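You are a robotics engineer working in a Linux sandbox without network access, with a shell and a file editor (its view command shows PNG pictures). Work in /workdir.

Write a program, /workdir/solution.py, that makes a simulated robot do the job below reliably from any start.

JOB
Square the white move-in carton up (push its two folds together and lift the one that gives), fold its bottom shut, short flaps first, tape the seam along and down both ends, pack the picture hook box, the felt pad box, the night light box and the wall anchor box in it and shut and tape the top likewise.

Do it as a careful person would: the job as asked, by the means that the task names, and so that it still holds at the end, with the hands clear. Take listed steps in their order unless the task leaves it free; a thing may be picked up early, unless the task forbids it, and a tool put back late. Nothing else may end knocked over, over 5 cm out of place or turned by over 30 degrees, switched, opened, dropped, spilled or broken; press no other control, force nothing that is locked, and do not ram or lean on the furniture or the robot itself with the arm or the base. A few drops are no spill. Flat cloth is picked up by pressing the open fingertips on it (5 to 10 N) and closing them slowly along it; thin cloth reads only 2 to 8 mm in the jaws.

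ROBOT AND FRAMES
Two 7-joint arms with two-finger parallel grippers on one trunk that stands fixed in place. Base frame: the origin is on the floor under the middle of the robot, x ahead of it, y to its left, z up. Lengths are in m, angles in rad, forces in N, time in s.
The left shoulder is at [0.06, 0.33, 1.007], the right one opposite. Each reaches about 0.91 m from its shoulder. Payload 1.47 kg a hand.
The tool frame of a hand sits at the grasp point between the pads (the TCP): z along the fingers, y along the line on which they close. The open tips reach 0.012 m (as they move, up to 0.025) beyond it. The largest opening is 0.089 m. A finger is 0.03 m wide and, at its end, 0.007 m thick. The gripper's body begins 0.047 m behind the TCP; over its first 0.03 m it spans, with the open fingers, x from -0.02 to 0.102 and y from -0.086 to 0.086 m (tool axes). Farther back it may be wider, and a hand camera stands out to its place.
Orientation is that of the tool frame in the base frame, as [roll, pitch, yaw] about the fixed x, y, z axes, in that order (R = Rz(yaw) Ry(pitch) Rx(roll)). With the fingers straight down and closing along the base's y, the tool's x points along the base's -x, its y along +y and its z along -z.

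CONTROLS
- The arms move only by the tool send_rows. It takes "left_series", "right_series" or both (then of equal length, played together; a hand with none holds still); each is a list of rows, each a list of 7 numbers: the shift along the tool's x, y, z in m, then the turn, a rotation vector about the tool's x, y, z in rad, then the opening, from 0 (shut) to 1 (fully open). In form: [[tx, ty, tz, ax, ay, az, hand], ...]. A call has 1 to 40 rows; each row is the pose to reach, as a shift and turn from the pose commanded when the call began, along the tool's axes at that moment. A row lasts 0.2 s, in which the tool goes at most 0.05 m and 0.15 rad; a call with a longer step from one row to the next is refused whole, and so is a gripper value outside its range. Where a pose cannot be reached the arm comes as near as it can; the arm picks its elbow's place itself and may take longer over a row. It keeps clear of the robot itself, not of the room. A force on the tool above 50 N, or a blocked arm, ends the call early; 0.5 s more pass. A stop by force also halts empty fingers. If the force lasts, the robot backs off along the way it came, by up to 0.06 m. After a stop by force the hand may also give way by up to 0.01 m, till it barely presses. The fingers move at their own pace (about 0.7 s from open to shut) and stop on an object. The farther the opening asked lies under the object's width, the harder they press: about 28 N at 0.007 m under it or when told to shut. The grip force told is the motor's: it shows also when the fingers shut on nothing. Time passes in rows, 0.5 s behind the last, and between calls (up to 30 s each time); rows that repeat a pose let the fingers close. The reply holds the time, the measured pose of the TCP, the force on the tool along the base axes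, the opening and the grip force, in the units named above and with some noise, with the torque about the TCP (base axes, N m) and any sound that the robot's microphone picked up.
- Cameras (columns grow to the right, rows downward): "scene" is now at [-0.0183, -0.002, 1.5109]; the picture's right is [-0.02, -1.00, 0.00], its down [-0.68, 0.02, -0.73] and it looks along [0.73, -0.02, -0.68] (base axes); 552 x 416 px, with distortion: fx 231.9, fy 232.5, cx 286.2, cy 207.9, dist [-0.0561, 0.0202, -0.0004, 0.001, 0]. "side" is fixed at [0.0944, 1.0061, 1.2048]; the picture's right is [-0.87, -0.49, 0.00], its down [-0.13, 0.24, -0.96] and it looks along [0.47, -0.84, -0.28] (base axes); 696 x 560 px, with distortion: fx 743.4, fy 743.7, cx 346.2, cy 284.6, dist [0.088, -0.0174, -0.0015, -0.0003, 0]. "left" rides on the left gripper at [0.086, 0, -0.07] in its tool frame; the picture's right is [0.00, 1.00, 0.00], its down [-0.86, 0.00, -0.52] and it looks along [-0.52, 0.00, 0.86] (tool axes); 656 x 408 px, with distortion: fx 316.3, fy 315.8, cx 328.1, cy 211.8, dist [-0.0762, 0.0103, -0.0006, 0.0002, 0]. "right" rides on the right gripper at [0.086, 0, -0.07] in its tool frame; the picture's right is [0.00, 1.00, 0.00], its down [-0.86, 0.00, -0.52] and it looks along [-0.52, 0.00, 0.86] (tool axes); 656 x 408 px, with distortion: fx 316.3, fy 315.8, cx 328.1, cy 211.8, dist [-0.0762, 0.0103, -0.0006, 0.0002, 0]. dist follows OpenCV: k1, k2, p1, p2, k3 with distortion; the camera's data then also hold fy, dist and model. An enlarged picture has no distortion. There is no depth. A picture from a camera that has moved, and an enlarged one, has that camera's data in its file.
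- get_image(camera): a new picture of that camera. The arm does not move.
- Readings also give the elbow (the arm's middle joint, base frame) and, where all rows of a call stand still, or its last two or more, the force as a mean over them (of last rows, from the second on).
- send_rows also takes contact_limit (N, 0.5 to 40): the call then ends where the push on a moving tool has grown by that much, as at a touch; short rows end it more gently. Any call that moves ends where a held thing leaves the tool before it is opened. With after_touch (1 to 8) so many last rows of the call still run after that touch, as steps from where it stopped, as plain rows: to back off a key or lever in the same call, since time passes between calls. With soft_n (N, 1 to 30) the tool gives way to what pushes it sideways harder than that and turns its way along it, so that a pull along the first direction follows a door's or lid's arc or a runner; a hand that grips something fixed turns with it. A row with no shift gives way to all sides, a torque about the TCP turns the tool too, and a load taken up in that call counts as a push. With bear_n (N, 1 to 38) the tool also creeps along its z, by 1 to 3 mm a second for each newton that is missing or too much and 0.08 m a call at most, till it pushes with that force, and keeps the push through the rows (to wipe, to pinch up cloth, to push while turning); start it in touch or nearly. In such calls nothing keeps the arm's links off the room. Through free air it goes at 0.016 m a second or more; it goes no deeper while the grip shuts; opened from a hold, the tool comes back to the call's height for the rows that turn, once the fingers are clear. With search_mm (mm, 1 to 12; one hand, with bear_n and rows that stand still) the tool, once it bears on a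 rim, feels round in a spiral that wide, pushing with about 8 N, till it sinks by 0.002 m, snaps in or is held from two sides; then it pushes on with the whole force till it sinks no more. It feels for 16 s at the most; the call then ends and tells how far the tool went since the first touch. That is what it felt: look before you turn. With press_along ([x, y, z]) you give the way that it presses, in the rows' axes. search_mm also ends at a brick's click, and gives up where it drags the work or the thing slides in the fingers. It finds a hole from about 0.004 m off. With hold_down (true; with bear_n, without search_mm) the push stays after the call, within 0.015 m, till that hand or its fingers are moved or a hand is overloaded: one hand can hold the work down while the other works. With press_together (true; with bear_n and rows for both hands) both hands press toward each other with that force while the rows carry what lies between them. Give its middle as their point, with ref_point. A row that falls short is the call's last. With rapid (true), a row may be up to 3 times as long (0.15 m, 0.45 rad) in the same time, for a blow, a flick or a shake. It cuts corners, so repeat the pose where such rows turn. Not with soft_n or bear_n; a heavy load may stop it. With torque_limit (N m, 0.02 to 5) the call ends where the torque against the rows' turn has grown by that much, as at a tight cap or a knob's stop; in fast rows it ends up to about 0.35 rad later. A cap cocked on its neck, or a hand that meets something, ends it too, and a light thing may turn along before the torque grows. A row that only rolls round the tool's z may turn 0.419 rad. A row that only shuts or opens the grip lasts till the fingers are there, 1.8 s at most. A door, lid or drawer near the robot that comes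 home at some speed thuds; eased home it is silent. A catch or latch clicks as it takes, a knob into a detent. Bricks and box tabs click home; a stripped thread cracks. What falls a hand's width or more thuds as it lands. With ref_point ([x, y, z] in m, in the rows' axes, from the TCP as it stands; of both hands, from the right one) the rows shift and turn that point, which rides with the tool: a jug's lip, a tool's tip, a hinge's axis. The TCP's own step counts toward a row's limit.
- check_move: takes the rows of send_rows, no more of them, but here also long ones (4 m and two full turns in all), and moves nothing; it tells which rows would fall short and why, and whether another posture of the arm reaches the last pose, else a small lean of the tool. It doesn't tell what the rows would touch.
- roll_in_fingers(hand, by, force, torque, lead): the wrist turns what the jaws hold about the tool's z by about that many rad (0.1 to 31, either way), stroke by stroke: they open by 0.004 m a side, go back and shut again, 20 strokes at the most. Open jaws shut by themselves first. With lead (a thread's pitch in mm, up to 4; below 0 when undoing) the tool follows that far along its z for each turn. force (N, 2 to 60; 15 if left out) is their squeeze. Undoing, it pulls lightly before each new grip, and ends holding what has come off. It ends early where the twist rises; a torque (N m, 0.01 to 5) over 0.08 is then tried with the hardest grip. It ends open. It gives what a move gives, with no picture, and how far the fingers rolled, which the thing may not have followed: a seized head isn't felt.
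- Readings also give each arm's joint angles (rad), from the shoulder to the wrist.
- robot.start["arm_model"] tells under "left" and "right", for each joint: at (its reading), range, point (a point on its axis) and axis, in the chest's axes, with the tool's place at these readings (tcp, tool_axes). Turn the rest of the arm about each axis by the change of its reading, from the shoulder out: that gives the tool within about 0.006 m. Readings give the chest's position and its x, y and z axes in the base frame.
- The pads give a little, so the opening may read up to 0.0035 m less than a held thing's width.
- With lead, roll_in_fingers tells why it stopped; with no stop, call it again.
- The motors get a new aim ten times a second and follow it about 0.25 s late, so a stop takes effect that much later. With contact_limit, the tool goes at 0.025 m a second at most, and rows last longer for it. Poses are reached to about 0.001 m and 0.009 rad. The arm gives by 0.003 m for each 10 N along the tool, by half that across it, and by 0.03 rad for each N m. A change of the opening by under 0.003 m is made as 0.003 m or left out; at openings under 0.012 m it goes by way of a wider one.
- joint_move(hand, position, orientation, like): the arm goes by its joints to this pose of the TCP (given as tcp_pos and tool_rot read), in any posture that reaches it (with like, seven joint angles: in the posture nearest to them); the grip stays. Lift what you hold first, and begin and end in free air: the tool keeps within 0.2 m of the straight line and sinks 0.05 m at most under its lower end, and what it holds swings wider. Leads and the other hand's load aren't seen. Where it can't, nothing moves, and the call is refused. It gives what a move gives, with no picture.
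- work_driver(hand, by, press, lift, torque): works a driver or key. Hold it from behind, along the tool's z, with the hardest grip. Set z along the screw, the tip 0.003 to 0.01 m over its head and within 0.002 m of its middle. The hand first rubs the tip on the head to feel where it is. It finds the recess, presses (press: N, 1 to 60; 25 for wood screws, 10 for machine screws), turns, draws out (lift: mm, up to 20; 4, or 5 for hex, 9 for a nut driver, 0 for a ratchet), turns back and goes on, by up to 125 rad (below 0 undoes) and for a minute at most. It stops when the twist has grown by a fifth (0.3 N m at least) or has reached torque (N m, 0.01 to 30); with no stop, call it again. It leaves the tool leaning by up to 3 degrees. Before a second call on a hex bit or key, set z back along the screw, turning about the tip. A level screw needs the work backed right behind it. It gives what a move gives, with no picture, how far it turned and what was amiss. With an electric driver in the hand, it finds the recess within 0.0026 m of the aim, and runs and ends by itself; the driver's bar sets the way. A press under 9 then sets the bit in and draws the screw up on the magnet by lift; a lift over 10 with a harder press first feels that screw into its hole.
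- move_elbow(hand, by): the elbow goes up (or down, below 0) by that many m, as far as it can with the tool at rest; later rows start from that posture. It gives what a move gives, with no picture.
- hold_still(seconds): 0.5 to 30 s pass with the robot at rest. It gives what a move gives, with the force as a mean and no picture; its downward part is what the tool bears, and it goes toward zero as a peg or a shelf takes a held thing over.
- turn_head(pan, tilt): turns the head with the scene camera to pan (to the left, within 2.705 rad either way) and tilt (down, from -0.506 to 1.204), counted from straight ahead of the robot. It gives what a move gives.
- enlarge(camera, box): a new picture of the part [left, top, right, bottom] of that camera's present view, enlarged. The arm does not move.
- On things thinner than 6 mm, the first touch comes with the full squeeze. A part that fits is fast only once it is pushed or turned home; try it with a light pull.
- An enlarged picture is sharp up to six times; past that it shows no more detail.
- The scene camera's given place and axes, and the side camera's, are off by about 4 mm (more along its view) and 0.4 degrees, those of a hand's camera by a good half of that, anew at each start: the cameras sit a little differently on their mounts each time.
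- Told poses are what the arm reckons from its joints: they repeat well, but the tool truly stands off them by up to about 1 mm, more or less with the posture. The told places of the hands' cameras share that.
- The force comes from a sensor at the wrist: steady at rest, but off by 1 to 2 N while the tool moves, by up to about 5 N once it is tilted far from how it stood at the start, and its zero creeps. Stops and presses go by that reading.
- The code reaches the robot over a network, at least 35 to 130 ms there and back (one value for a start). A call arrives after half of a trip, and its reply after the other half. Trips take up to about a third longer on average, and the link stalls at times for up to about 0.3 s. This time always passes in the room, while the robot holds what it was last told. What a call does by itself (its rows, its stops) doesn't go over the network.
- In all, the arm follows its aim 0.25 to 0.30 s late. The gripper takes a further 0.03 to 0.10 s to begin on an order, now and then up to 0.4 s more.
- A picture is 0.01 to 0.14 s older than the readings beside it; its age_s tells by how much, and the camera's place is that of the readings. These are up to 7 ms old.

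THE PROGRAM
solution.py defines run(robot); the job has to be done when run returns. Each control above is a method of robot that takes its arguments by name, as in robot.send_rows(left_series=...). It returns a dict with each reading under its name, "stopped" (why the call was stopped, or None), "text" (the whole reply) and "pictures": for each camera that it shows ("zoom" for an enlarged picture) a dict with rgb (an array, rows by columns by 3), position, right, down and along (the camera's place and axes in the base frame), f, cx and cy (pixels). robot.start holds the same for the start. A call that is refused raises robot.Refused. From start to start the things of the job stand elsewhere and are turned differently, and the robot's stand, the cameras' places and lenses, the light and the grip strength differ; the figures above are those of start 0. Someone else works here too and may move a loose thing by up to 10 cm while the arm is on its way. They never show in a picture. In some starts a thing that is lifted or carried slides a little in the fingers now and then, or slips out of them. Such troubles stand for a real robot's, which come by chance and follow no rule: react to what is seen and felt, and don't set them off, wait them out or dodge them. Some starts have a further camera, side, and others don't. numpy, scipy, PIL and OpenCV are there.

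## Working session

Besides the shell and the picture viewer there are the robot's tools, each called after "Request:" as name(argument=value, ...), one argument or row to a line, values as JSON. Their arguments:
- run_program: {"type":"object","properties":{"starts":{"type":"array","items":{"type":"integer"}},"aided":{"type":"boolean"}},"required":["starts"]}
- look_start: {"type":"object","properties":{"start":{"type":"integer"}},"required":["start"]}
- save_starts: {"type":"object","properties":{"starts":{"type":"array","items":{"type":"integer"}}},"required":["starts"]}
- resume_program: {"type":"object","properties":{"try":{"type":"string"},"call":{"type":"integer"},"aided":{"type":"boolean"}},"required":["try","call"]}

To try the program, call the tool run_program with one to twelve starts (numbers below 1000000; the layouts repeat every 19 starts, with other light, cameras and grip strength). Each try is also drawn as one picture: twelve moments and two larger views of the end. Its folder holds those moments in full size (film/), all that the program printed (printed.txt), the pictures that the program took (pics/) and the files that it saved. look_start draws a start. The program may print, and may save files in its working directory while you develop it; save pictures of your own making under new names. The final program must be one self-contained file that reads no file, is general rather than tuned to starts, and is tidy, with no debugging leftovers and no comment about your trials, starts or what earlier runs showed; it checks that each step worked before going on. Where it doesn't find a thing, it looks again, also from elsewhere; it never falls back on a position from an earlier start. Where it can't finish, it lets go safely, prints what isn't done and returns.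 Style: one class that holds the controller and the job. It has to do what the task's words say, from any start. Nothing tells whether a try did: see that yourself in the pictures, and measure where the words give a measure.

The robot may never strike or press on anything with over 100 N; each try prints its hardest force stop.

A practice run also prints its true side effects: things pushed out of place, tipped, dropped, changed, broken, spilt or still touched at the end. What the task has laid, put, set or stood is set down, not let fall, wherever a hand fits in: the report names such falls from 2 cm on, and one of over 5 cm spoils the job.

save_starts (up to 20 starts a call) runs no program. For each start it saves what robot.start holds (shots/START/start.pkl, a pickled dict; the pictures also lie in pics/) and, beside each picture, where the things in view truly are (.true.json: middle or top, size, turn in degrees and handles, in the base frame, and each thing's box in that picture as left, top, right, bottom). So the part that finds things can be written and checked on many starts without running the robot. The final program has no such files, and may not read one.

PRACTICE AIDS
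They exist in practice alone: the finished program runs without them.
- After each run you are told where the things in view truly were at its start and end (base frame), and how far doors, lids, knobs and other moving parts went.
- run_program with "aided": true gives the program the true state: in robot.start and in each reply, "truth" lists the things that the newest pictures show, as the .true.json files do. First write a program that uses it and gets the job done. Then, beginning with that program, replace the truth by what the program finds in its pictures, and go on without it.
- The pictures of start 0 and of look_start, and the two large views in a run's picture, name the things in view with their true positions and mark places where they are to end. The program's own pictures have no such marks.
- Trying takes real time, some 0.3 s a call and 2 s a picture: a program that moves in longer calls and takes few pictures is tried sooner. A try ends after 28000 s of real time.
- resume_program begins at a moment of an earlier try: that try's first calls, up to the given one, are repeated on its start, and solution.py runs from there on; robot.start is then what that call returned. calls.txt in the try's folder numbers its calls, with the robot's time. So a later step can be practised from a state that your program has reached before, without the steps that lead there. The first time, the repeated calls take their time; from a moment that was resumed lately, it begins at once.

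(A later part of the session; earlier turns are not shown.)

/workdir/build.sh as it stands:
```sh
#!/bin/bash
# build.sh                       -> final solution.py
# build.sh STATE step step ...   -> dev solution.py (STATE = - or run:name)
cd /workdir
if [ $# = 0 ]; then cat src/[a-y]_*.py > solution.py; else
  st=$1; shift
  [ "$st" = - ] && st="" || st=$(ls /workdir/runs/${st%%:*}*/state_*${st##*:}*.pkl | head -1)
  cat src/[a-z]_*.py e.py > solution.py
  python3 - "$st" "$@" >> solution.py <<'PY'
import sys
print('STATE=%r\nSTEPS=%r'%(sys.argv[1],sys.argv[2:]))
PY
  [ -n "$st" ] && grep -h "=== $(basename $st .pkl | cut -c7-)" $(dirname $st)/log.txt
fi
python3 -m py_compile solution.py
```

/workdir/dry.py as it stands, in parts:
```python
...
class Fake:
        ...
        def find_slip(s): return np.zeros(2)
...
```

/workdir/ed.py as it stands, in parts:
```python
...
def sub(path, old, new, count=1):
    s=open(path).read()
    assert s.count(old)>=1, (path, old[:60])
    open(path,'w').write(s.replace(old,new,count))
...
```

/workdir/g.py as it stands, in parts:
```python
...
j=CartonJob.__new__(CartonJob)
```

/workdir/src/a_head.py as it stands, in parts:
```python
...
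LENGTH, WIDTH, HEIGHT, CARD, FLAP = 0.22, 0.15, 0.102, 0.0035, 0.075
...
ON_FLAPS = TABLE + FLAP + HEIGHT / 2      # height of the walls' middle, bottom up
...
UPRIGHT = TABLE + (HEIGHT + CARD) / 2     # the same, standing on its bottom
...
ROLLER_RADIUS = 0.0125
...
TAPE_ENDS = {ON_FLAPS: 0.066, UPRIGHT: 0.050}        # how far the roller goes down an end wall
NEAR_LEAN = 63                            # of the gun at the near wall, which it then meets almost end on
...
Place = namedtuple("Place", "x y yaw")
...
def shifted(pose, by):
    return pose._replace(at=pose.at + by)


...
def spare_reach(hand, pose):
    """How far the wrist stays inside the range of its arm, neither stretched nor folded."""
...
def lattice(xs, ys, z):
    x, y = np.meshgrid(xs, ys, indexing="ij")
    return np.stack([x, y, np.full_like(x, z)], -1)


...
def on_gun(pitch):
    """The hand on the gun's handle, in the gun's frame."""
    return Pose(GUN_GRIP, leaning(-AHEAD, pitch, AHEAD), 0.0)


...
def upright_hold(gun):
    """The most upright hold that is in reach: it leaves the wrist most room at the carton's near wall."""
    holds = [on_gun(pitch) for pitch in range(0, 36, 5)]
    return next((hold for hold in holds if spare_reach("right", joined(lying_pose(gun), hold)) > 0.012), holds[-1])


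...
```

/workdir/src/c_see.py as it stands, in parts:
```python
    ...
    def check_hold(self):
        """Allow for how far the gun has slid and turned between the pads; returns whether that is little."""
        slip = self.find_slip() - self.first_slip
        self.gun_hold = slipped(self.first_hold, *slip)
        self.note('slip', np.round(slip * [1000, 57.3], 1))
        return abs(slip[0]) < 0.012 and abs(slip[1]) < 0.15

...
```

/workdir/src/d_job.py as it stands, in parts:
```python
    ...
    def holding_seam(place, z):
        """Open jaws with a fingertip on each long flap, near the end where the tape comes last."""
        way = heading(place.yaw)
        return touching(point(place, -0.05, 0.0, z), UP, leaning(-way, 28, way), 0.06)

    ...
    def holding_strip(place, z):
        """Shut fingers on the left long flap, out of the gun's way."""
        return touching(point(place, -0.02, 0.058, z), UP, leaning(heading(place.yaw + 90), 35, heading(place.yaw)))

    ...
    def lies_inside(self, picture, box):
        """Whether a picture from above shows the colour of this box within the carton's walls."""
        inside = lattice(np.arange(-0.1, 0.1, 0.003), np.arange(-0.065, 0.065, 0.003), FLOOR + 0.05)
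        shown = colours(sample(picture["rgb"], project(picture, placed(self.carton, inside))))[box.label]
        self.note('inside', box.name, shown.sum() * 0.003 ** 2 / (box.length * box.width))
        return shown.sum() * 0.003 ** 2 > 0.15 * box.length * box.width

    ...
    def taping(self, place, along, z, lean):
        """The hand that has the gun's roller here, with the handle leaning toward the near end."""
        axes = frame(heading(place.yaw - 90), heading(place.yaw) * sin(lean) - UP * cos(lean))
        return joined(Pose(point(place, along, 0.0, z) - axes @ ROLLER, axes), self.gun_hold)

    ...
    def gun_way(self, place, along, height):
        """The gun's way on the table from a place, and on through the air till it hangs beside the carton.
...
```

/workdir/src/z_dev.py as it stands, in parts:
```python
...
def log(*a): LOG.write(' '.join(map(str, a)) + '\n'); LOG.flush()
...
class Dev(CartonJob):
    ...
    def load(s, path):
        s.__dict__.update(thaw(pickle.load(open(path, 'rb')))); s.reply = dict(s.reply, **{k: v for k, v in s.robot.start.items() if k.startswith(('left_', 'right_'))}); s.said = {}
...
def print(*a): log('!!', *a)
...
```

```bash
cd /workdir && cat src/z_dev.py e.py ed.py a.sh l.sh dry.py; cat tabs.py | head -50
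```

```text
import pickle, json, time, traceback, os
from PIL import Image
np.set_printoptions(precision=4, suppress=True, linewidth=220)
LOG = open('log.txt', 'w')
def log(*a): LOG.write(' '.join(map(str, a)) + '\n'); LOG.flush()
def P(p): return '(%.4f,%.4f,%.1f)' % tuple(p) if p is not None else None
_fit = fit_edges
FITS = []
def fit_edges(picture, edges, guess, shift, turn):
    t = time.time(); r = _fit(picture, edges, guess, shift, turn)
    im = np.ascontiguousarray(picture['rgb']).copy()
    for a, b in edges:
        for k in np.linspace(0, 1, max(2, int(np.linalg.norm(b - a) / 0.008))):
            u = project(picture, placed(r[0], a + (b - a) * k)); cv2.circle(im, (int(u[0] * 16), int(u[1] * 16)), 14, (255, 0, 255), -1, cv2.LINE_AA, 4)
    FITS.append(1); Image.fromarray(im).save('fit_%03d.png' % len(FITS))
    log('  fit', len(FITS), P(guess), '->', P(r[0]), 'seen %.2f' % r[1], '%.1fs' % (time.time() - t))
    return r
class Dev(CartonJob):
    def __init__(s, robot):
        s.lastf = {h: 0 for h in HANDS}; s.n = 0; s.T = {}; s.said = {}
        super().__init__(robot); s.truth(robot.start)
    def truth(s, r):
        s.cur = {t['name'].replace('white move-in carton', 'C').strip(): t for t in r.get('truth') or []}
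        s.T.update(s.cur)
    def state(s):
        o = []
        for n, t in sorted(s.cur.items()):
            if 'now' in t:
                if n.endswith(('back wall', 'right wall')): continue
                k = ''.join(w[0] if w != 'back' else 'k' for w in n.split()[1:]); v = '%d' % round(t['now'])
            elif 'gun' in n and s.held['right']:
                p = s.pose('right'); A = np.diag([1, -1, -1]) @ s.first_hold.axes @ p.axes.T; c = A @ (np.array(t['centre']) - p.at); h = A @ (np.array(t['centre']) - t['handles'][0])
                k = 'inhand'; v = '%d,%d,%d/%d' % (*np.round(c * 500) * 2, round(math.degrees(math.atan2(h[2], h[0]))))
            elif 'centre' in t: k = n.split()[-2 if 'box' in n else -1][:4]; v = '%s/%d/%d' % (','.join('%.3f' % x for x in t['centre']), t.get('yaw', 0), t.get('tilt', 0))
            else: continue
            if s.said.get(k, '0') != v: o.append(k + '=' + v); s.said[k] = v
        return ' '.join(o)
    def call(s, control, **a):
        r = super().call(control, **a); s.n += 1; s.truth(r)
        if 'left_tcp_pos' in r and control not in ('enlarge', 'get_image'):
            hs = [h for h in HANDS if h + '_series' in a or a.get('hand') == h or np.linalg.norm(s.force(h) - s.lastf[h]) > 2.5]
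            for h in hs: s.lastf[h] = s.force(h)
            extra = [l[:150] for l in r['text'].split('\n') if not l.startswith(('clock', 'left_', 'right_', 'chest', 'head', 'left joints', 'right joints', 'stops so far'))]
            extra = ['TOUCH' if 'as much as was asked' in e else e for e in extra]
            if control == 'joint_move': extra.append('JOINTMOVE')
            for h in hs:
                q = r[h + '_joint angles']
                if abs(q[4]) > 1.9 or q[5] < 0.45 or os.environ.get('Q') or getattr(s, 'showq', 0): extra.append('Q' + h[0].upper() + ','.join('%.1f' % x for x in q))
            log(s.n, *['%s%s F%s%s' % (h[0].upper(), ','.join('%.3f' % x for x in r[h + '_tcp_pos']), ','.join('%.1f' % x for x in s.force(h)), ' w%.4f' % r[h + '_width'] if r[h + '_finger_force'] > 3 and r[h + '_width'] > 0.001 else '') for h in hs], *extra, '|', s.state())
        else:
            st = s.state()
            if st: log(s.n, control, '|', st)
        return r
    def withdraw(s):
        log('  where', *[l.split(', in ')[-1] + ':' + l.split('line ')[1].split(',')[0] for l in traceback.format_exc().split('\n') if 'File' in l]); s.save('trouble%d' % s.n); super().withdraw()
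    def correct_sight(s, seen, true):
        super().correct_sight(seen, true); log('  sight', true - seen, s.sight_error)
    def err(s, place):
        t = s.cur.get('C'); lw = s.T.get('C left wall', {}).get('now', 90); err = ''
        if t and t.get('tilt', 0) > 80 and 'centre' in t:
            yaw = wrap(t['yaw'], 180); up = t['centre'][2] < 0.83; off = heading(t['yaw'] + (-lw if up else lw)) * 0.075
            c = np.array(t['centre']) + off; a, b = local(Place(c[0], c[1], yaw), point(place)); err = 'ERR %.0f,%.0f,%.1f' % (a * 1000, b * 1000, wrap(place.yaw - yaw, 180))
        return 'lw=%d ' % lw + err
    def find_shape(s, shapes):
        name = super().find_shape(shapes); log('  found', str(name).replace('None', '-').replace(' ', ''), P(s.carton), s.err(s.carton)); return name
    def glimpse(s, shape, shift, turn):
        r = super().glimpse(shape, shift, turn)
        if turn: log('  note glimpse', P(r), s.err(r) if r else '')
        return r
    def stays_put(s):
        r = super().stays_put()
        if not r: log('  note MOVED?')
        return r
    def note(s, *a): log('  note', *a)
    def best_spot(s, wish, yaws, zones, foot, poses, swept=None, butt=None):
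        r = super().best_spot(wish, yaws, zones, foot, poses, swept, butt)
        if butt is not None: log('  note butt %.3f' % np.linalg.norm(placed(r, butt) - SHOULDERS['right']))
        log('  spot', P(wish), '->', P(r), 'room %.3f foot %.3f reach' % (s.room(placed(r, zones)[None])[0], placed(r, foot)[:, 0].min() - s.table_edge), np.round([spare_reach(h, p) for h, p in poses(r)], 3))
        im = np.repeat(np.clip(128 + s.clearance * 1500, 0, 255).astype(np.uint8)[..., None], 3, 2); im[s.clearance < 0] = (200, 0, 0)
        for q in ((placed(r, zones)[:, :2] - MAP_CORNER) / MAP_CELL).astype(int): im[q[0], q[1]] = (0, 0, 255)
        im[int((s.table_edge - MAP_CORNER[0]) / MAP_CELL)] = (0, 255, 0)
        Image.fromarray(im[::-1, ::-1]).save('spot_%03d.png' % s.n)
        return r
    def save(s, name):
        d = {k: v for k, v in s.__dict__.items() if k != 'robot' and not callable(v)}
        pickle.dump(json.loads('{}') or freeze(d), open('state_%s.pkl' % name, 'wb')); log('=== %s call %d t=%.0f carton %s' % (name, s.n, s.reply['clock'], P(s.carton)), *[h[0].upper() + ','.join('%.1f' % q for q in s.reply[h + '_joint angles']) for h in HANDS])
    def load(s, path):
        s.__dict__.update(thaw(pickle.load(open(path, 'rb')))); s.reply = dict(s.reply, **{k: v for k, v in s.robot.start.items() if k.startswith(('left_', 'right_'))}); s.said = {}
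    def snap(s, at, radius=0.25): s.look_at(np.array(at, float), radius)
def freeze(o):
    if o is GUN: return {'__gun': 1}
    if isinstance(o, (Pose, Place, Box, Shape)): return {'__nt': type(o).__name__, 'v': [freeze(x) for x in o]}
    if isinstance(o, dict): return {k: freeze(v) for k, v in o.items()}
    if isinstance(o, (list, tuple)): return type(o)(freeze(x) for x in o)
    return o
def thaw(o):
    if isinstance(o, dict) and '__gun' in o: return GUN
    if isinstance(o, dict): return globals()[o['__nt']](*[thaw(x) for x in o['v']]) if '__nt' in o else {k: thaw(v) for k, v in o.items()}
    if isinstance(o, (list, tuple)): return type(o)(thaw(x) for x in o)
    return o
def print(*a): log('!!', *a)
def run(robot):
    j = Dev(robot)
    if STATE: j.load(STATE)
    todo = [s for _, steps in j.stages() for s in steps]
    steps = []
    for s in STEPS:
        m = re.fullmatch(r'(\d*):(\d*)(!?)', s)
        steps += [(i, todo[i], m.group(3)) for i in range(int(m.group(1) or 0), int(m.group(2) or len(todo)))] if m else [(None, s, '!')]
    try:
        for k, (i, step, once) in enumerate(steps):
            if i is None:
                j.save('x%d' % k); exec(step if '(' in step else 'j.%s()' % step, dict(globals(), j=j))
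            else:
                j.save('s%02d' % i); step() if once else j.attempt(step)
        j.save('end')
    except Exception:
        log(*[l.strip()[-70:] for l in traceback.format_exc().split('\n')[1:] if 'File' in l][2:], traceback.format_exc().split('\n')[-2]); j.save('fail')
        if j.carton: j.snap(point(j.carton, z=0.85), 0.35)
def stepwise(j):
    """dev: cut the wall strokes of lay_tape into 4 mm calls"""
    go=j.go
    def slow(hand,*poses,speed=FAST,turn=0.12):
        d=poses[0].at-j.aim[hand].at
        if speed==0.006 and len(poses)==1 and abs(d[2])>0.03 and np.hypot(*d[:2])<0.005:
            a=j.aim[hand]
            for s in np.linspace(0,1,int(abs(d[2])/0.004)+1)[1:]:
                go(hand,poses[0]._replace(at=a.at+d*s),speed=speed); g=joined(j.pose('right'),inverse(j.gun_hold)); log('  note depth %.1f'%(1000*(j.middle+HEIGHT/2+CARD/2-(g.at+g.axes@ROLLER)[2])))
        else: go(hand,*poses,speed=speed,turn=turn)
    j.go=slow
def shots(j):
    j.park('right'); j.look_around(); t=j.T['red tape gun']; c=np.array(t['centre']); log('  note gun',t); j.snap(c,0.22)
    j.travel({'right':within_reach('right',Pose(c+[-0.07,0,0.19],leaning(-AHEAD,20,AHEAD),0.06))},1.03); j.picture('get_image',camera='right'); j.park('right')
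def lifts(j,n):
    j.carton=Place(0.58,-0.2,-8); j.middle=UPRIGHT
    for k in range(n):
        try:
            j.take_gun(); log('  note grip',j.reply['right_finger_force'])
            w=sum(j.gun_way(j.gun,0.145,0.055),[])
            j.go('right',*w,speed=0.025,turn=0.09); j.check_hold()
            j.put_gun_back()
        except Trouble as t:
            log('!!',t); j.withdraw(); shots(j); return
import re
def sub(path, old, new, count=1):
    s=open(path).read()
    assert s.count(old)>=1, (path, old[:60])
    open(path,'w').write(s.replace(old,new,count))
def cut(path, start, end, new):
    s=open(path).read(); i=s.index(start); k=s.index(end,i+1) if end else len(s)
    open(path,'w').write(s[:i]+new+s[k:])
A,B,C,D,E,Z=('/workdir/src/%s.py'%n for n in ('a_head','b_ctrl','c_see','d_job','e_run','z_dev'))
#!/bin/bash
# a.sh [run-number] : l.sh for every start of a run
n=${1:-$(ls /workdir/runs | sort | tail -1 | cut -c1-3)}
for d in $(ls /workdir/runs | grep "^$n" | sort -V); do d2=/workdir/runs/$d; echo "## $d"
sed -n "/${S:-.}/,\$p" $d2/log.txt | grep -E "${G:-.}" | ( [ -n "$A" ] && cat || grep -vE '^[0-9]+ ([LR][-0-9.,]+ F-?[01]\.[0-9],-?[01]\.[0-9],-?[01]\.[0-9] )*\| $' ) | sed -E 's/stopped in row ([0-9]+) \((.).* hand\): the held thing left.*measured one/LEFT-TOOL \2/' | cut -c1-${W:-230} | tail -${N:-100}; done
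#!/bin/bash
# l.sh [run-number] : log of a run (N= tail lines, G= grep, A=1 all lines, S=start regex)
d=$(ls -d /workdir/runs/${1:-}* | sort | tail -1); echo $d
sed -n "/${S:-.}/,\$p" $d/log.txt | grep -E "${G:-.}" | ( [ -n "$A" ] && cat || grep -vE '^[0-9]+ ([LR][-0-9.,]+ F-?[01]\.[0-9],-?[01]\.[0-9],-?[01]\.[0-9] )*\| $' ) | sed -E 's/stopped in row ([0-9]+) \((.).* hand\): the held thing left.*measured one/LEFT-TOOL \2/' | cut -c1-${W:-230} | tail -${N:-100}
# dry run of the dev solution.py on a kinematic fake robot: python3 dry.py [starts]
import os,sys,pickle,json,glob,inspect,tempfile
os.chdir(tempfile.mkdtemp()); G={}
exec(compile(open('/workdir/solution.py').read(),'solution.py','exec'),G); globals().update({k:v for k,v in G.items() if k!='print'})
def truth(n):
    T={}
    for f in glob.glob('/workdir/shots/%d/pics/*.true.json'%n):
        d=json.load(open(f)); d=d if isinstance(d,list) else d.get('things',d)
        for t in d: T[t['name']]=t
    return T
class Fake:
    class Refused(Exception): pass
    def __init__(s,n):
        s.start=pickle.load(open('/workdir/shots/%d/start.pkl'%n,'rb')); s.r=dict(s.start); s.worst={}; s.calls=0
    def rep(s,**k): s.calls+=1; return dict(s.r,text='heard rip snap',stopped=None,**k)
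    def send_rows(s,**a):
        for h in HANDS:
            rows=a.get(h+'_series')
            if not rows: continue
            assert len(rows)<=40
            at=np.array(s.r[h+'_tcp_pos']); R=Rotation.from_euler('xyz',s.r[h+'_tool_rot']); last=np.zeros(6)
            for r in rows:
                assert np.linalg.norm(r[:3]-last[:3])<=.0501; last=np.array(r[:6])
                p=Pose(at+R.apply(r[:3]),(R*Rotation.from_rotvec(r[3:6])).as_matrix()); sp=float(spare_reach(h,p))
                if sp<0:
                    key=next(f.function for f in inspect.stack()[1:] if f.function not in('call','send','move','go','nudge','travel','play','roll','hover','touch'))+'.'+h[0]; s.worst[key]=min(s.worst.get(key,(1,)),(round(sp,3),round(float(p.at[2]),2)))
            s.r[h+'_tcp_pos']=p.at; s.r[h+'_tool_rot']=Rotation.from_matrix(p.axes).as_euler('xyz'); s.r[h+'_finger_force']=20
            s.r[h+'_width']=r[6]*OPEN+.005 if r[6]>0.01 else 0.023
            tw=swing_twist(p.axes)[1]; tw=LEAST_TWIST[h]+(tw-LEAST_TWIST[h])%360
            s.r[h+'_joint angles']=[0]*6+[SIDES[h]*math.radians(tw-bearing(p.at-SHOULDERS[h]))]
        return s.rep()
    def hold_still(s,**a): return s.rep()
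    turn_head=hold_still
    def get_image(s,camera,**a): return s.rep(pictures={camera:s.start['pictures'][camera]})
    enlarge=get_image
def play(n):
    T=truth(n); rob=Fake(n); G['fit_edges']=lambda p,e,g,*a:(g,0.9)
    def tp(name): t=T[name]; return Place(*t['centre'][:2],t['yaw'])
    class J(G['Dev']):
        def force(s,h): return np.array([0.,9,-5])
        def press(s,*a,**k): return True
        def touch(s,h,by,newtons=2.0): s.nudge(h,by*(1 if newtons==4 else .5)); return newtons!=4
        def find_flat(s): return FL
        def find_gun(s): return GU
        def find_box(s,box): return s.aside.get(box) or tp(box.name)
        def put_aside(s,h):
            b=s.held[h]; super().put_aside(h); s.aside[b]=s.lastspot; rob.worst['aside '+b.name[:4]+h[0]]=tuple(np.round(s.lastspot,2).tolist())
        def best_spot(s,*a,**k):
            r=s.lastspot=super().best_spot(*a,**k)
            if k: rob.worst['b%d'%(k['butt'][2]>1.03)]=round(float(np.linalg.norm(placed(r,k['butt'])-SHOULDERS['right'])),2)
            if os.environ.get('V'): print('   ',np.round(r,2),'room %.3f foot %.3f'%(s.room(placed(r,a[2])[None])[0],placed(r,a[3])[:,0].min()-s.table_edge),np.round([1000*spare_reach(h,p) for h,p in a[4](r)]).astype(int))
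            return r
        def find_tube(s): s.k=getattr(s,'k',0)+1; return 2 if s.k==1 else 86
        def find_carton(s,m,*f,**k): s.flaps=f[0]; return s.carton
        def check_tape(s): pass
        def find_slip(s): return np.zeros(2)
        def stays_put(s): return True
        def find_shape(s,sh): pass
        def lies_inside(s,*a): return True
        def save(s,name): pass
        def map_table(s,flat=None):
            taken=np.zeros(MAP_SHAPE,np.uint8)
            def put(pl,l,w): a,c=local(pl,MAP); taken[(abs(a)<l/2)&(abs(c)<w/2)]=1
            put(Place(*np.mean([T[b.name]['centre'][:2] for b in BOXES],0),T[BOXES[0].name]['yaw']),.2,.23); put(Place(*point(GU,-.035)[:2],GU.yaw),.31,.09)
            if flat: super().map_table(flat)
            put(Place(PLAC[n]+.2,-.2,0),.4,.45)
            if not flat: put(s.carton,.26,.3)
            s.clearance=MAP_CELL*(cv2.distanceTransform(1-taken,cv2.DIST_L2,5)-cv2.distanceTransform(taken,cv2.DIST_L2,5))
    FL,GU=LAY[n]; J.aside={}; j=J(rob)
    for _,steps in j.stages():
        for st in steps:
            st()
            if getattr(st,'__name__','') in('swing_round','turn_upright'): rob.worst[st.__name__[:2]]=tuple(np.round(j.carton,2).tolist())
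    print(n,rob.calls,' '.join('%s=%s'%kv for kv in rob.worst.items()).replace(', ',','))
PLAC=dict(enumerate([.89,.8,.92,.88,.83,.92,.91,.85,.91,.9,.84,.84,.88,.85,.89,.91,.88,.85,.92]))
if not os.path.exists('/workdir/lay.pkl'):
    LAY={}
    GUNS=[(.78,-.60,0),(.67,-.6,0),(.76,-.58,0),(.72,-.66,0),(.7,-.58,-6),(.76,-.62,0),(.7,-.5,15),(.68,-.53,8),(.79,-.52,12),(.63,-.56,8),(.73,-.63,0),(.63,-.62,2),(.68,-.63,0),(.72,-.55,18),(.75,-.6,3),(.77,-.69,0),(.78,-.52,22),(.67,-.51,24),(.79,-.52,7)]
    for n in range(19):
        T=truth(n); t=T['white move-in carton inside']; b=T['white move-in carton back wall'] if 'white move-in carton back wall' in T else None
        y=t['yaw']; pl=Place(*t['top'][:2],y); LAY[n]=(tuple([*point(pl,.075,.045)[:2],y]),GUNS[n])
    pickle.dump(LAY,open('/workdir/lay.pkl','wb'))
LAY={n:(Place(*a),Place(*b)) for n,(a,b) in pickle.load(open('/workdir/lay.pkl','rb')).items()}
for n in map(int,sys.argv[1:] or range(19)): play(n)
exec(open('/workdir/g.py').read())
import glob,json,re
from PIL import Image
rows=[]
for run in sorted(glob.glob('/workdir/runs/%s*'%sys.argv[1])):
    L=open(run+'/log.txt').read(); ims=[]
    zooms=sorted(glob.glob(run+'/pics/*zoom.png')); calls=[int(l.split()[0]) for l in open(run+'/calls.txt') if 'enlarge' in l]
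    for tag,mid,d in (('s07',ON_FLAPS,0),('s09',UPRIGHT,1),('end',UPRIGHT,0)):
        m=re.search(r'=== %s call (\d+) t=\d+ carton \(([^)]*)\)'%tag,L)
        if not m: ims.append(np.zeros((130,90,3),np.uint8)); continue
        k=max(i for i,c in enumerate(calls) if c<=int(m.group(1)))+d; p=json.load(open(zooms[k][:-4]+'.json')); p['rgb']=np.array(Image.open(zooms[k]).convert('RGB'))
        pl,_=G['_fit'](p,seen_edges(p,Place(*eval(m.group(2))),standing(mid,SHORT_UP if d else SHUT)),Place(*eval(m.group(2))),0.02,3)
        z,y=np.meshgrid(mid+0.065-np.arange(130)*.001,0.045-np.arange(90)*.001,indexing='ij')
        im=sample(p['rgb'],project(p,placed(pl,np.stack([z*0-LENGTH/2-CARD,y,z],-1)))); ims.append(im)
        o=colours(im)['orange'][:,35:55].mean(1)>0.5; e=np.flatnonzero(np.diff(np.r_[0,o,0]))
        print(run[-8:],tag,e-12,end=' | ')
    print(); rows.append(np.vstack(ims))
Image.fromarray(cv2.resize(np.hstack(rows),None,fx=1.6,fy=1.6)).save('/workdir/v/a.png')
```

```bash
cd /workdir && python3 - <<'E'
from ed import *
sub(C,"        self.note('slip', np.round(slip * [1000, 57.3], 1))\n","")
sub(D,"        self.note('inside', box.name, shown.sum() * 0.003 ** 2 / (box.length * box.width))\n","")
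sub(Z,"    def note(s, *a)","""    def find_slip(s):
        r = super().find_slip()
        if s.held['right']: log('  note slip', np.round((r - s.first_slip) * [1000, 57.3], 1))
        else: log('  note pitch %.0f grip %.1f' % (math.degrees(math.acos(min(1, -s.first_hold.axes[2, 2]))), s.reply['right_finger_force']))
        return r
    def note(s, *a)""")
E
./build.sh - 0: ; V=1 python3 -W ignore dry.py 7 11 0 2 2>&1 | cut -c1-200; cat g.py; G='spot|butt|glimpse' W=200 ./a.sh 079 | grep -A14 -E 'start(26|30)'
```

```text
    [  0.61  -0.23 -96.  ] room 0.017 foot 0.157 [ 88 186 176 174  82 179]
    [  0.61  -0.23 -96.  ] room 0.017 foot 0.157 [ 88 186 176 174  82 179]
    [ 0.58 -0.17 -6.  ] room 0.072 foot 0.082 [110 109 139  23  17 101  87 195 139  95  93  99]
    [  0.58  -0.17 -85.  ] room 0.081 foot 0.098 [149  32 174]
    [ 0.58 -0.17 -6.  ] room 0.072 foot 0.082 [110 109 139  23  17 101  87 195 139  95  93  99]
    [ 0.58 -0.16 -6.  ] room 0.072 foot 0.082 [126 130 155  34  17 112  95  85  73  62  83]
7 323 b1=0.26 sw=(0.58,-0.17,-6.0) b0=0.25 tu=(0.58,-0.16,-6.0)
    [  0.44  -0.36 -90.  ] room 0.000 foot -0.004 [168 247 198 178 185  75]
    [  0.44  -0.36 -90.  ] room 0.000 foot -0.004 [168 247 198 178 185  75]
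    [  0.58  -0.27 -14.  ] room 0.017 foot 0.080 [ 32  45  65  30  19  22  96 118  78  27 110 117]
    [  0.58  -0.28 -90.  ] room 0.022 foot 0.111 [ 76  27 193]
    [  0.58  -0.27 -14.  ] room 0.017 foot 0.080 [ 32  45  65  30  19  22  96 118  78  27 110 117]
    [  0.54  -0.28 -14.  ] room 0.009 foot 0.040 [ 68  68  94  74   4  54 138  24  13   1  24]
11 332 b1=0.23 sw=(0.58,-0.27,-14.0) b0=0.18 tu=(0.54,-0.28,-14.0)
    [  0.68  -0.28 -90.  ] room 0.021 foot 0.136 [ 32  80 107 113  33 258]
    [  0.68  -0.28 -90.  ] room 0.021 foot 0.136 [ 32  80 107 113  33 258]
    [  0.62  -0.15 -14.  ] room 0.073 foot 0.020 [ 57 115 109  22  22  45  83 135 146  88  60  66]
    [  0.62  -0.15 -95.  ] room 0.120 foot 0.042 [ 82  39 132]
    [  0.62  -0.15 -14.  ] room 0.073 foot 0.020 [ 57 115 109  22  22  45  83 135 146  88  60  66]
    [  0.62  -0.15 -14.  ] room 0.073 foot 0.020 [ 68 127 119  32  25  51  89  57  45  30  57]
0 325 b1=0.34 sw=(0.62,-0.15,-14.0) b0=0.33 tu=(0.62,-0.15,-14.0)
    [  0.68  -0.23 -96.  ] room 0.030 foot 0.167 [ 32 126 112 109  23 243]
    [ 0.58 -0.17 -6.  ] room 0.102 foot 0.026 [110 109 139  23  17 101  87 195 139  95  93  99]
    [  0.58  -0.17 -85.  ] room 0.097 foot 0.042 [149  32 174]
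    [ 0.58 -0.17 -6.  ] room 0.102 foot 0.026 [110 109 139  23  17 101  87 195 139  95  93  99]
    [ 0.58 -0.16 -6.  ] room 0.073 foot 0.026 [126 130 155  34  17 112  95  85  73  62  83]
2 319 b1=0.26 sw=(0.58,-0.17,-6.0) b0=0.25 tu=(0.58,-0.16,-6.0)
import os,sys,pickle,tempfile
os.chdir(tempfile.mkdtemp()); G={}
exec(compile(open('/workdir/solution.py').read(),'solution.py','exec'),G); globals().update({k:v for k,v in G.items() if k!='print'})
j=CartonJob.__new__(CartonJob)
## 079_start26
  spot (0.6276,-0.2542,-95.5) -> (0.5876,-0.2142,-95.5) room 0.017 foot 0.126 reach [0.123 0.216 0.2   0.198 0.117 0.155]
  spot (0.5920,-0.2161,-98.1) -> (0.5920,-0.2161,-98.1) room 0.021 foot 0.126 reach [0.107 0.224 0.199 0.194 0.098 0.156]
  note butt 0.255
  spot (0.5800,-0.1600,-14.0) -> (0.5800,-0.1700,-6.0) room 0.070 foot 0.078 reach [0.11  0.109 0.139 0.023 0.017 0.101 0.087 0.195 0.139 0.095 0.093 0.099]
  spot (0.5800,-0.1700,-80.0) -> (0.5800,-0.1700,-85.0) room 0.097 foot 0.094 reach [0.149 0.032 0.174]
  note butt 0.255
  spot (0.5800,-0.1600,-14.0) -> (0.5800,-0.1700,-6.0) room 0.070 foot 0.078 reach [0.11  0.109 0.139 0.023 0.017 0.101 0.087 0.195 0.139 0.095 0.093 0.099]
  note glimpse (0.5881,-0.1709,-9.1) lw=87 ERR 3,2,-1.1
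  note butt 0.252
  spot (0.5800,-0.1600,-14.0) -> (0.5800,-0.1600,-6.0) room 0.072 foot 0.078 reach [0.126 0.13  0.155 0.035 0.019 0.112 0.095 0.085 0.073 0.062 0.083]
  note glimpse (0.5700,-0.1600,-9.9) lw=87 ERR 5,4,1.1
  note glimpse (0.5701,-0.1617,-11.2) lw=87 ERR 4,3,-0.2
  note glimpse (0.6165,-0.1492,6.5) lw=87 ERR 5,4,0.5
  note glimpse (0.6175,-0.1502,6.4) lw=87 ERR 5,3,0.4
--
## 079_start30
  spot (0.5913,-0.3577,-89.8) -> (0.4613,-0.3777,-89.8) room 0.002 foot 0.008 reach [0.145 0.222 0.221 0.201 0.162 0.099]
  spot (0.4950,-0.3690,-88.4) -> (0.4550,-0.3790,-88.4) room 0.005 foot -0.003 reach [0.152 0.221 0.218 0.196 0.171 0.101]
  spot (0.4638,-0.3784,-89.0) -> (0.4538,-0.3784,-89.0) room 0.008 foot -0.002 reach [0.151 0.224 0.216 0.194 0.17  0.098]
  note butt 0.187
  spot (0.5800,-0.1600,-14.0) -> (0.5500,-0.3000,-14.0) room 0.023 foot 0.042 reach [0.038 0.034 0.064 0.046 0.023 0.029 0.113 0.125 0.068 0.02  0.138 0.145]
  spot (0.5500,-0.3000,-80.0) -> (0.5500,-0.3000,-85.0) room 0.022 foot 0.064 reach [0.104 0.031 0.219]
  note butt 0.187
  spot (0.5800,-0.1600,-14.0) -> (0.5500,-0.3000,-14.0) room 0.023 foot 0.042 reach [0.038 0.034 0.064 0.046 0.023 0.029 0.113 0.125 0.068 0.02  0.138 0.145]
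  note glimpse (0.5519,-0.2999,-14.8) lw=87 ERR 1,3,0.2
  note butt 0.180
  spot (0.5800,-0.1600,-14.0) -> (0.5400,-0.2800,-14.0) room 0.003 foot 0.032 reach [0.068 0.068 0.094 0.074 0.006 0.054 0.138 0.024 0.013 0.001 0.024]
  note glimpse (0.5470,-0.2865,-17.9) lw=87 ERR 3,1,0.1
  note glimpse (0.5488,-0.2856,-17.1) lw=87 ERR 2,2,0.9
## 079_start31
```

```bash
cd /workdir && cat > t.py <<'E'
exec(open('/workdir/g.py').read())
LAY={n:(Place(*a),Place(*b)) for n,(a,b) in pickle.load(open('/workdir/lay.pkl','rb')).items()}
print({n:round(math.degrees(math.acos(min(1,-upright_hold(g).axes[2,2])))) for n,(f,g) in LAY.items()})
grid=lattice(np.arange(0.48,0.70,0.01),np.arange(-0.36,-0.02,0.02),0.0)
for middle in (ON_FLAPS,UPRIGHT):
  top=middle+HEIGHT/2
  for pitch in (-20,-10,0,10,20,30):
    j.gun_hold=on_gun(pitch); out=[]
    for yaw in (-22,-14,-6,2,10):
        o=Place(0,0,yaw)
        P=[("right", j.taping(o, 0.15, top + 0.03, 0)), ("right", j.taping(o, -0.135, top, NEAR_LEAN)),("left", j.holding_strip(o, top)), ("left", j.holding_seam(o, top))]
        m=np.min([spare_reach(h,shifted(p,grid)) for h,p in P],0)
        k=np.unravel_index(m.argmax(),m.shape); m2=m[:,(grid[0,:,1]>-0.21)&(grid[0,:,1]<-0.11)]
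        out.append('%d:%.0f@%.2f,%.2f (%.0f)'%(yaw,m.max()*1000,*grid[k][:2],m2.max()*1000))
    print(round(middle,2),pitch,*out)
E
python3 -W ignore t.py
```

```text
{0: 0, 1: 0, 2: 0, 3: 0, 4: 0, 5: 0, 6: 0, 7: 0, 8: 0, 9: 0, 10: 0, 11: 0, 12: 0, 13: 0, 14: 0, 15: 10, 16: 0, 17: 0, 18: 0}
0.87 -20 -22:94@0.58,-0.04 (57) -14:75@0.58,-0.04 (64) -6:79@0.52,-0.24 (69) 2:90@0.48,-0.22 (83) 10:76@0.48,-0.12 (76)
0.87 -10 -22:89@0.59,-0.04 (47) -14:64@0.59,-0.04 (42) -6:64@0.52,-0.26 (44) 2:77@0.48,-0.24 (63) 10:67@0.48,-0.16 (67)
0.87 0 -22:90@0.59,-0.04 (38) -14:51@0.59,-0.04 (26) -6:50@0.51,-0.28 (23) 2:63@0.48,-0.24 (43) 10:56@0.48,-0.18 (56)
0.87 10 -22:90@0.58,-0.04 (38) -14:48@0.59,-0.04 (13) -6:43@0.48,-0.30 (-1) 2:56@0.48,-0.26 (23) 10:46@0.48,-0.18 (46)
0.87 20 -22:80@0.58,-0.04 (39) -14:44@0.58,-0.04 (4) -6:28@0.48,-0.30 (-21) 2:45@0.48,-0.26 (-1) 10:34@0.48,-0.20 (34)
0.87 30 -22:78@0.56,-0.04 (31) -14:36@0.57,-0.04 (-2) -6:26@0.48,-0.32 (-34) 2:31@0.48,-0.28 (-24) 10:24@0.48,-0.20 (24)
0.79 -20 -22:103@0.59,-0.04 (69) -14:84@0.57,-0.04 (69) -6:88@0.49,-0.26 (76) 2:94@0.48,-0.22 (90) 10:77@0.48,-0.12 (77)
0.79 -10 -22:93@0.60,-0.04 (56) -14:70@0.59,-0.04 (48) -6:71@0.52,-0.26 (52) 2:86@0.48,-0.24 (71) 10:73@0.48,-0.14 (73)
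0.79 0 -22:93@0.60,-0.04 (47) -14:59@0.60,-0.04 (33) -6:57@0.48,-0.30 (27) 2:72@0.48,-0.26 (49) 10:67@0.48,-0.18 (67)
0.79 10 -22:104@0.58,-0.04 (48) -14:54@0.59,-0.04 (21) -6:41@0.52,-0.30 (3) 2:59@0.49,-0.26 (24) 10:59@0.48,-0.20 (59)
0.79 20 -22:91@0.58,-0.04 (57) -14:63@0.58,-0.04 (12) -6:35@0.48,-0.32 (-14) 2:53@0.48,-0.28 (-3) 10:51@0.48,-0.22 (35)
0.79 30 -22:84@0.58,-0.04 (45) -14:49@0.58,-0.04 (14) -6:20@0.48,-0.34 (-22) 2:35@0.48,-0.30 (-30) 10:43@0.48,-0.24 (11)
```

```bash
cd /workdir && cat > t.py <<'E'
exec(open('/workdir/g.py').read())
j.gun_hold=on_gun(0)
for middle in (ON_FLAPS,UPRIGHT):
  top=middle+HEIGHT/2+CARD/2; end=(LENGTH + CARD) / 2 + ROLLER_RADIUS; foot=top-TAPE_ENDS[middle]
  for pl in (Place(.58,-.17,-6),Place(.62,-.15,-14),Place(.54,-.28,-14)):
    j.carton=pl; low,high=j.gun_way(Place(.7,-.6,0),end+.02,.055)
    S=[(0.15,top+.028,0),(end+.014,foot,0),(end,top+.0185,0),(-.135,top,63),(-end-.006,top+.004,63),(-end-.006,foot,63),(-end-.031,foot,50),(-end-.031,top+.04,40)]
    print(np.round([1000*spare_reach('right',high[-1])]+[1000*spare_reach('right',j.taping(pl,*s)) for s in S]))
E
python3 -W ignore t.py; ./l.sh 079_start19 >/dev/null; S='=== s06' A=1 N=400 W=220 ./l.sh 079_start19 | grep -B8 -A10 -m1 'slipped'; grep -n -B3 -A22 'slipped' runs/079_start19/printed.txt | head -5
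```

```text
[15. 23. 46. 50. 17. 22. 23. 25. 79.]
[34. 22. 45. 49. 23. 27. 28. 30. 82.]
[44. 63. 87. 90.  1.  5.  6.  7. 57.]
[15. 33. 47. 59. 20. 24. 39. 33. 56.]
[34. 32. 46. 58. 25. 29. 44. 38. 60.]
[ 44.  74.  88. 100.   4.   7.  22.  15.  33.]
  note glimpse (0.6205,-0.1480,-18.4) lw=88 ERR 2,-4,0.6
140 R0.644,-0.430,0.974 F-1.6,-1.7,7.1 w0.0220 | inhand=48,-18,8/1
141 R0.750,-0.335,0.985 F-1.9,-1.8,7.1 w0.0220 | 
  note slip [0.2 0.9]
143 R0.781,-0.209,1.045 F-2.2,-1.9,7.2 w0.0220 | 
144 get_image | ktf=0 inhand=48,-18,8/2
  note slip [0.1 1.3]
145 R0.777,-0.208,1.047 F-1.9,-2.0,2.3 | inhand=82,-18,8/1
!! Trouble: the tape gun has slipped out of the right hand
  where attempt:1623 seal:1583 lay_tape:1531 roll:1504 go:542 move:524 send:516
=== trouble145 call 145 t=335 carton (0.6205,-0.1480,-18.4) L0.3,0.5,0.5,1.7,-0.7,0.7,0.9 R-0.6,0.9,0.8,1.3,1.1,1.1,1.1
146 R0.777,-0.207,1.045 F-2.6,-1.9,3.2 heard: thud | gun=0.794,-0.207,0.890/161/90
147 R0.777,-0.207,1.104 F-1.9,-1.6,3.2 | gun=0.913,-0.261,0.816/130/90
148 L0.560,-0.125,0.951 F-0.7,0.3,-5.5 | C=0.593,-0.213,0.866/-19/90 kbf=77 ktf=2 fbf=73 ftf=2
149 L0.559,-0.122,0.992 F0.2,0.1,0.2 | C=0.591,-0.212,0.866/-19/90 kbf=53 fbf=53 ftf=1
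150 R0.412,-0.604,1.082 F0.2,-0.9,1.4 | 
151 R0.379,-0.640,1.080 F0.5,-0.2,1.4 | 
152 R0.380,-0.641,1.080 F0.5,-0.4,1.4 JOINTMOVE | 
153 L0.402,0.545,1.077 F0.4,0.4,-0.1 | 
```

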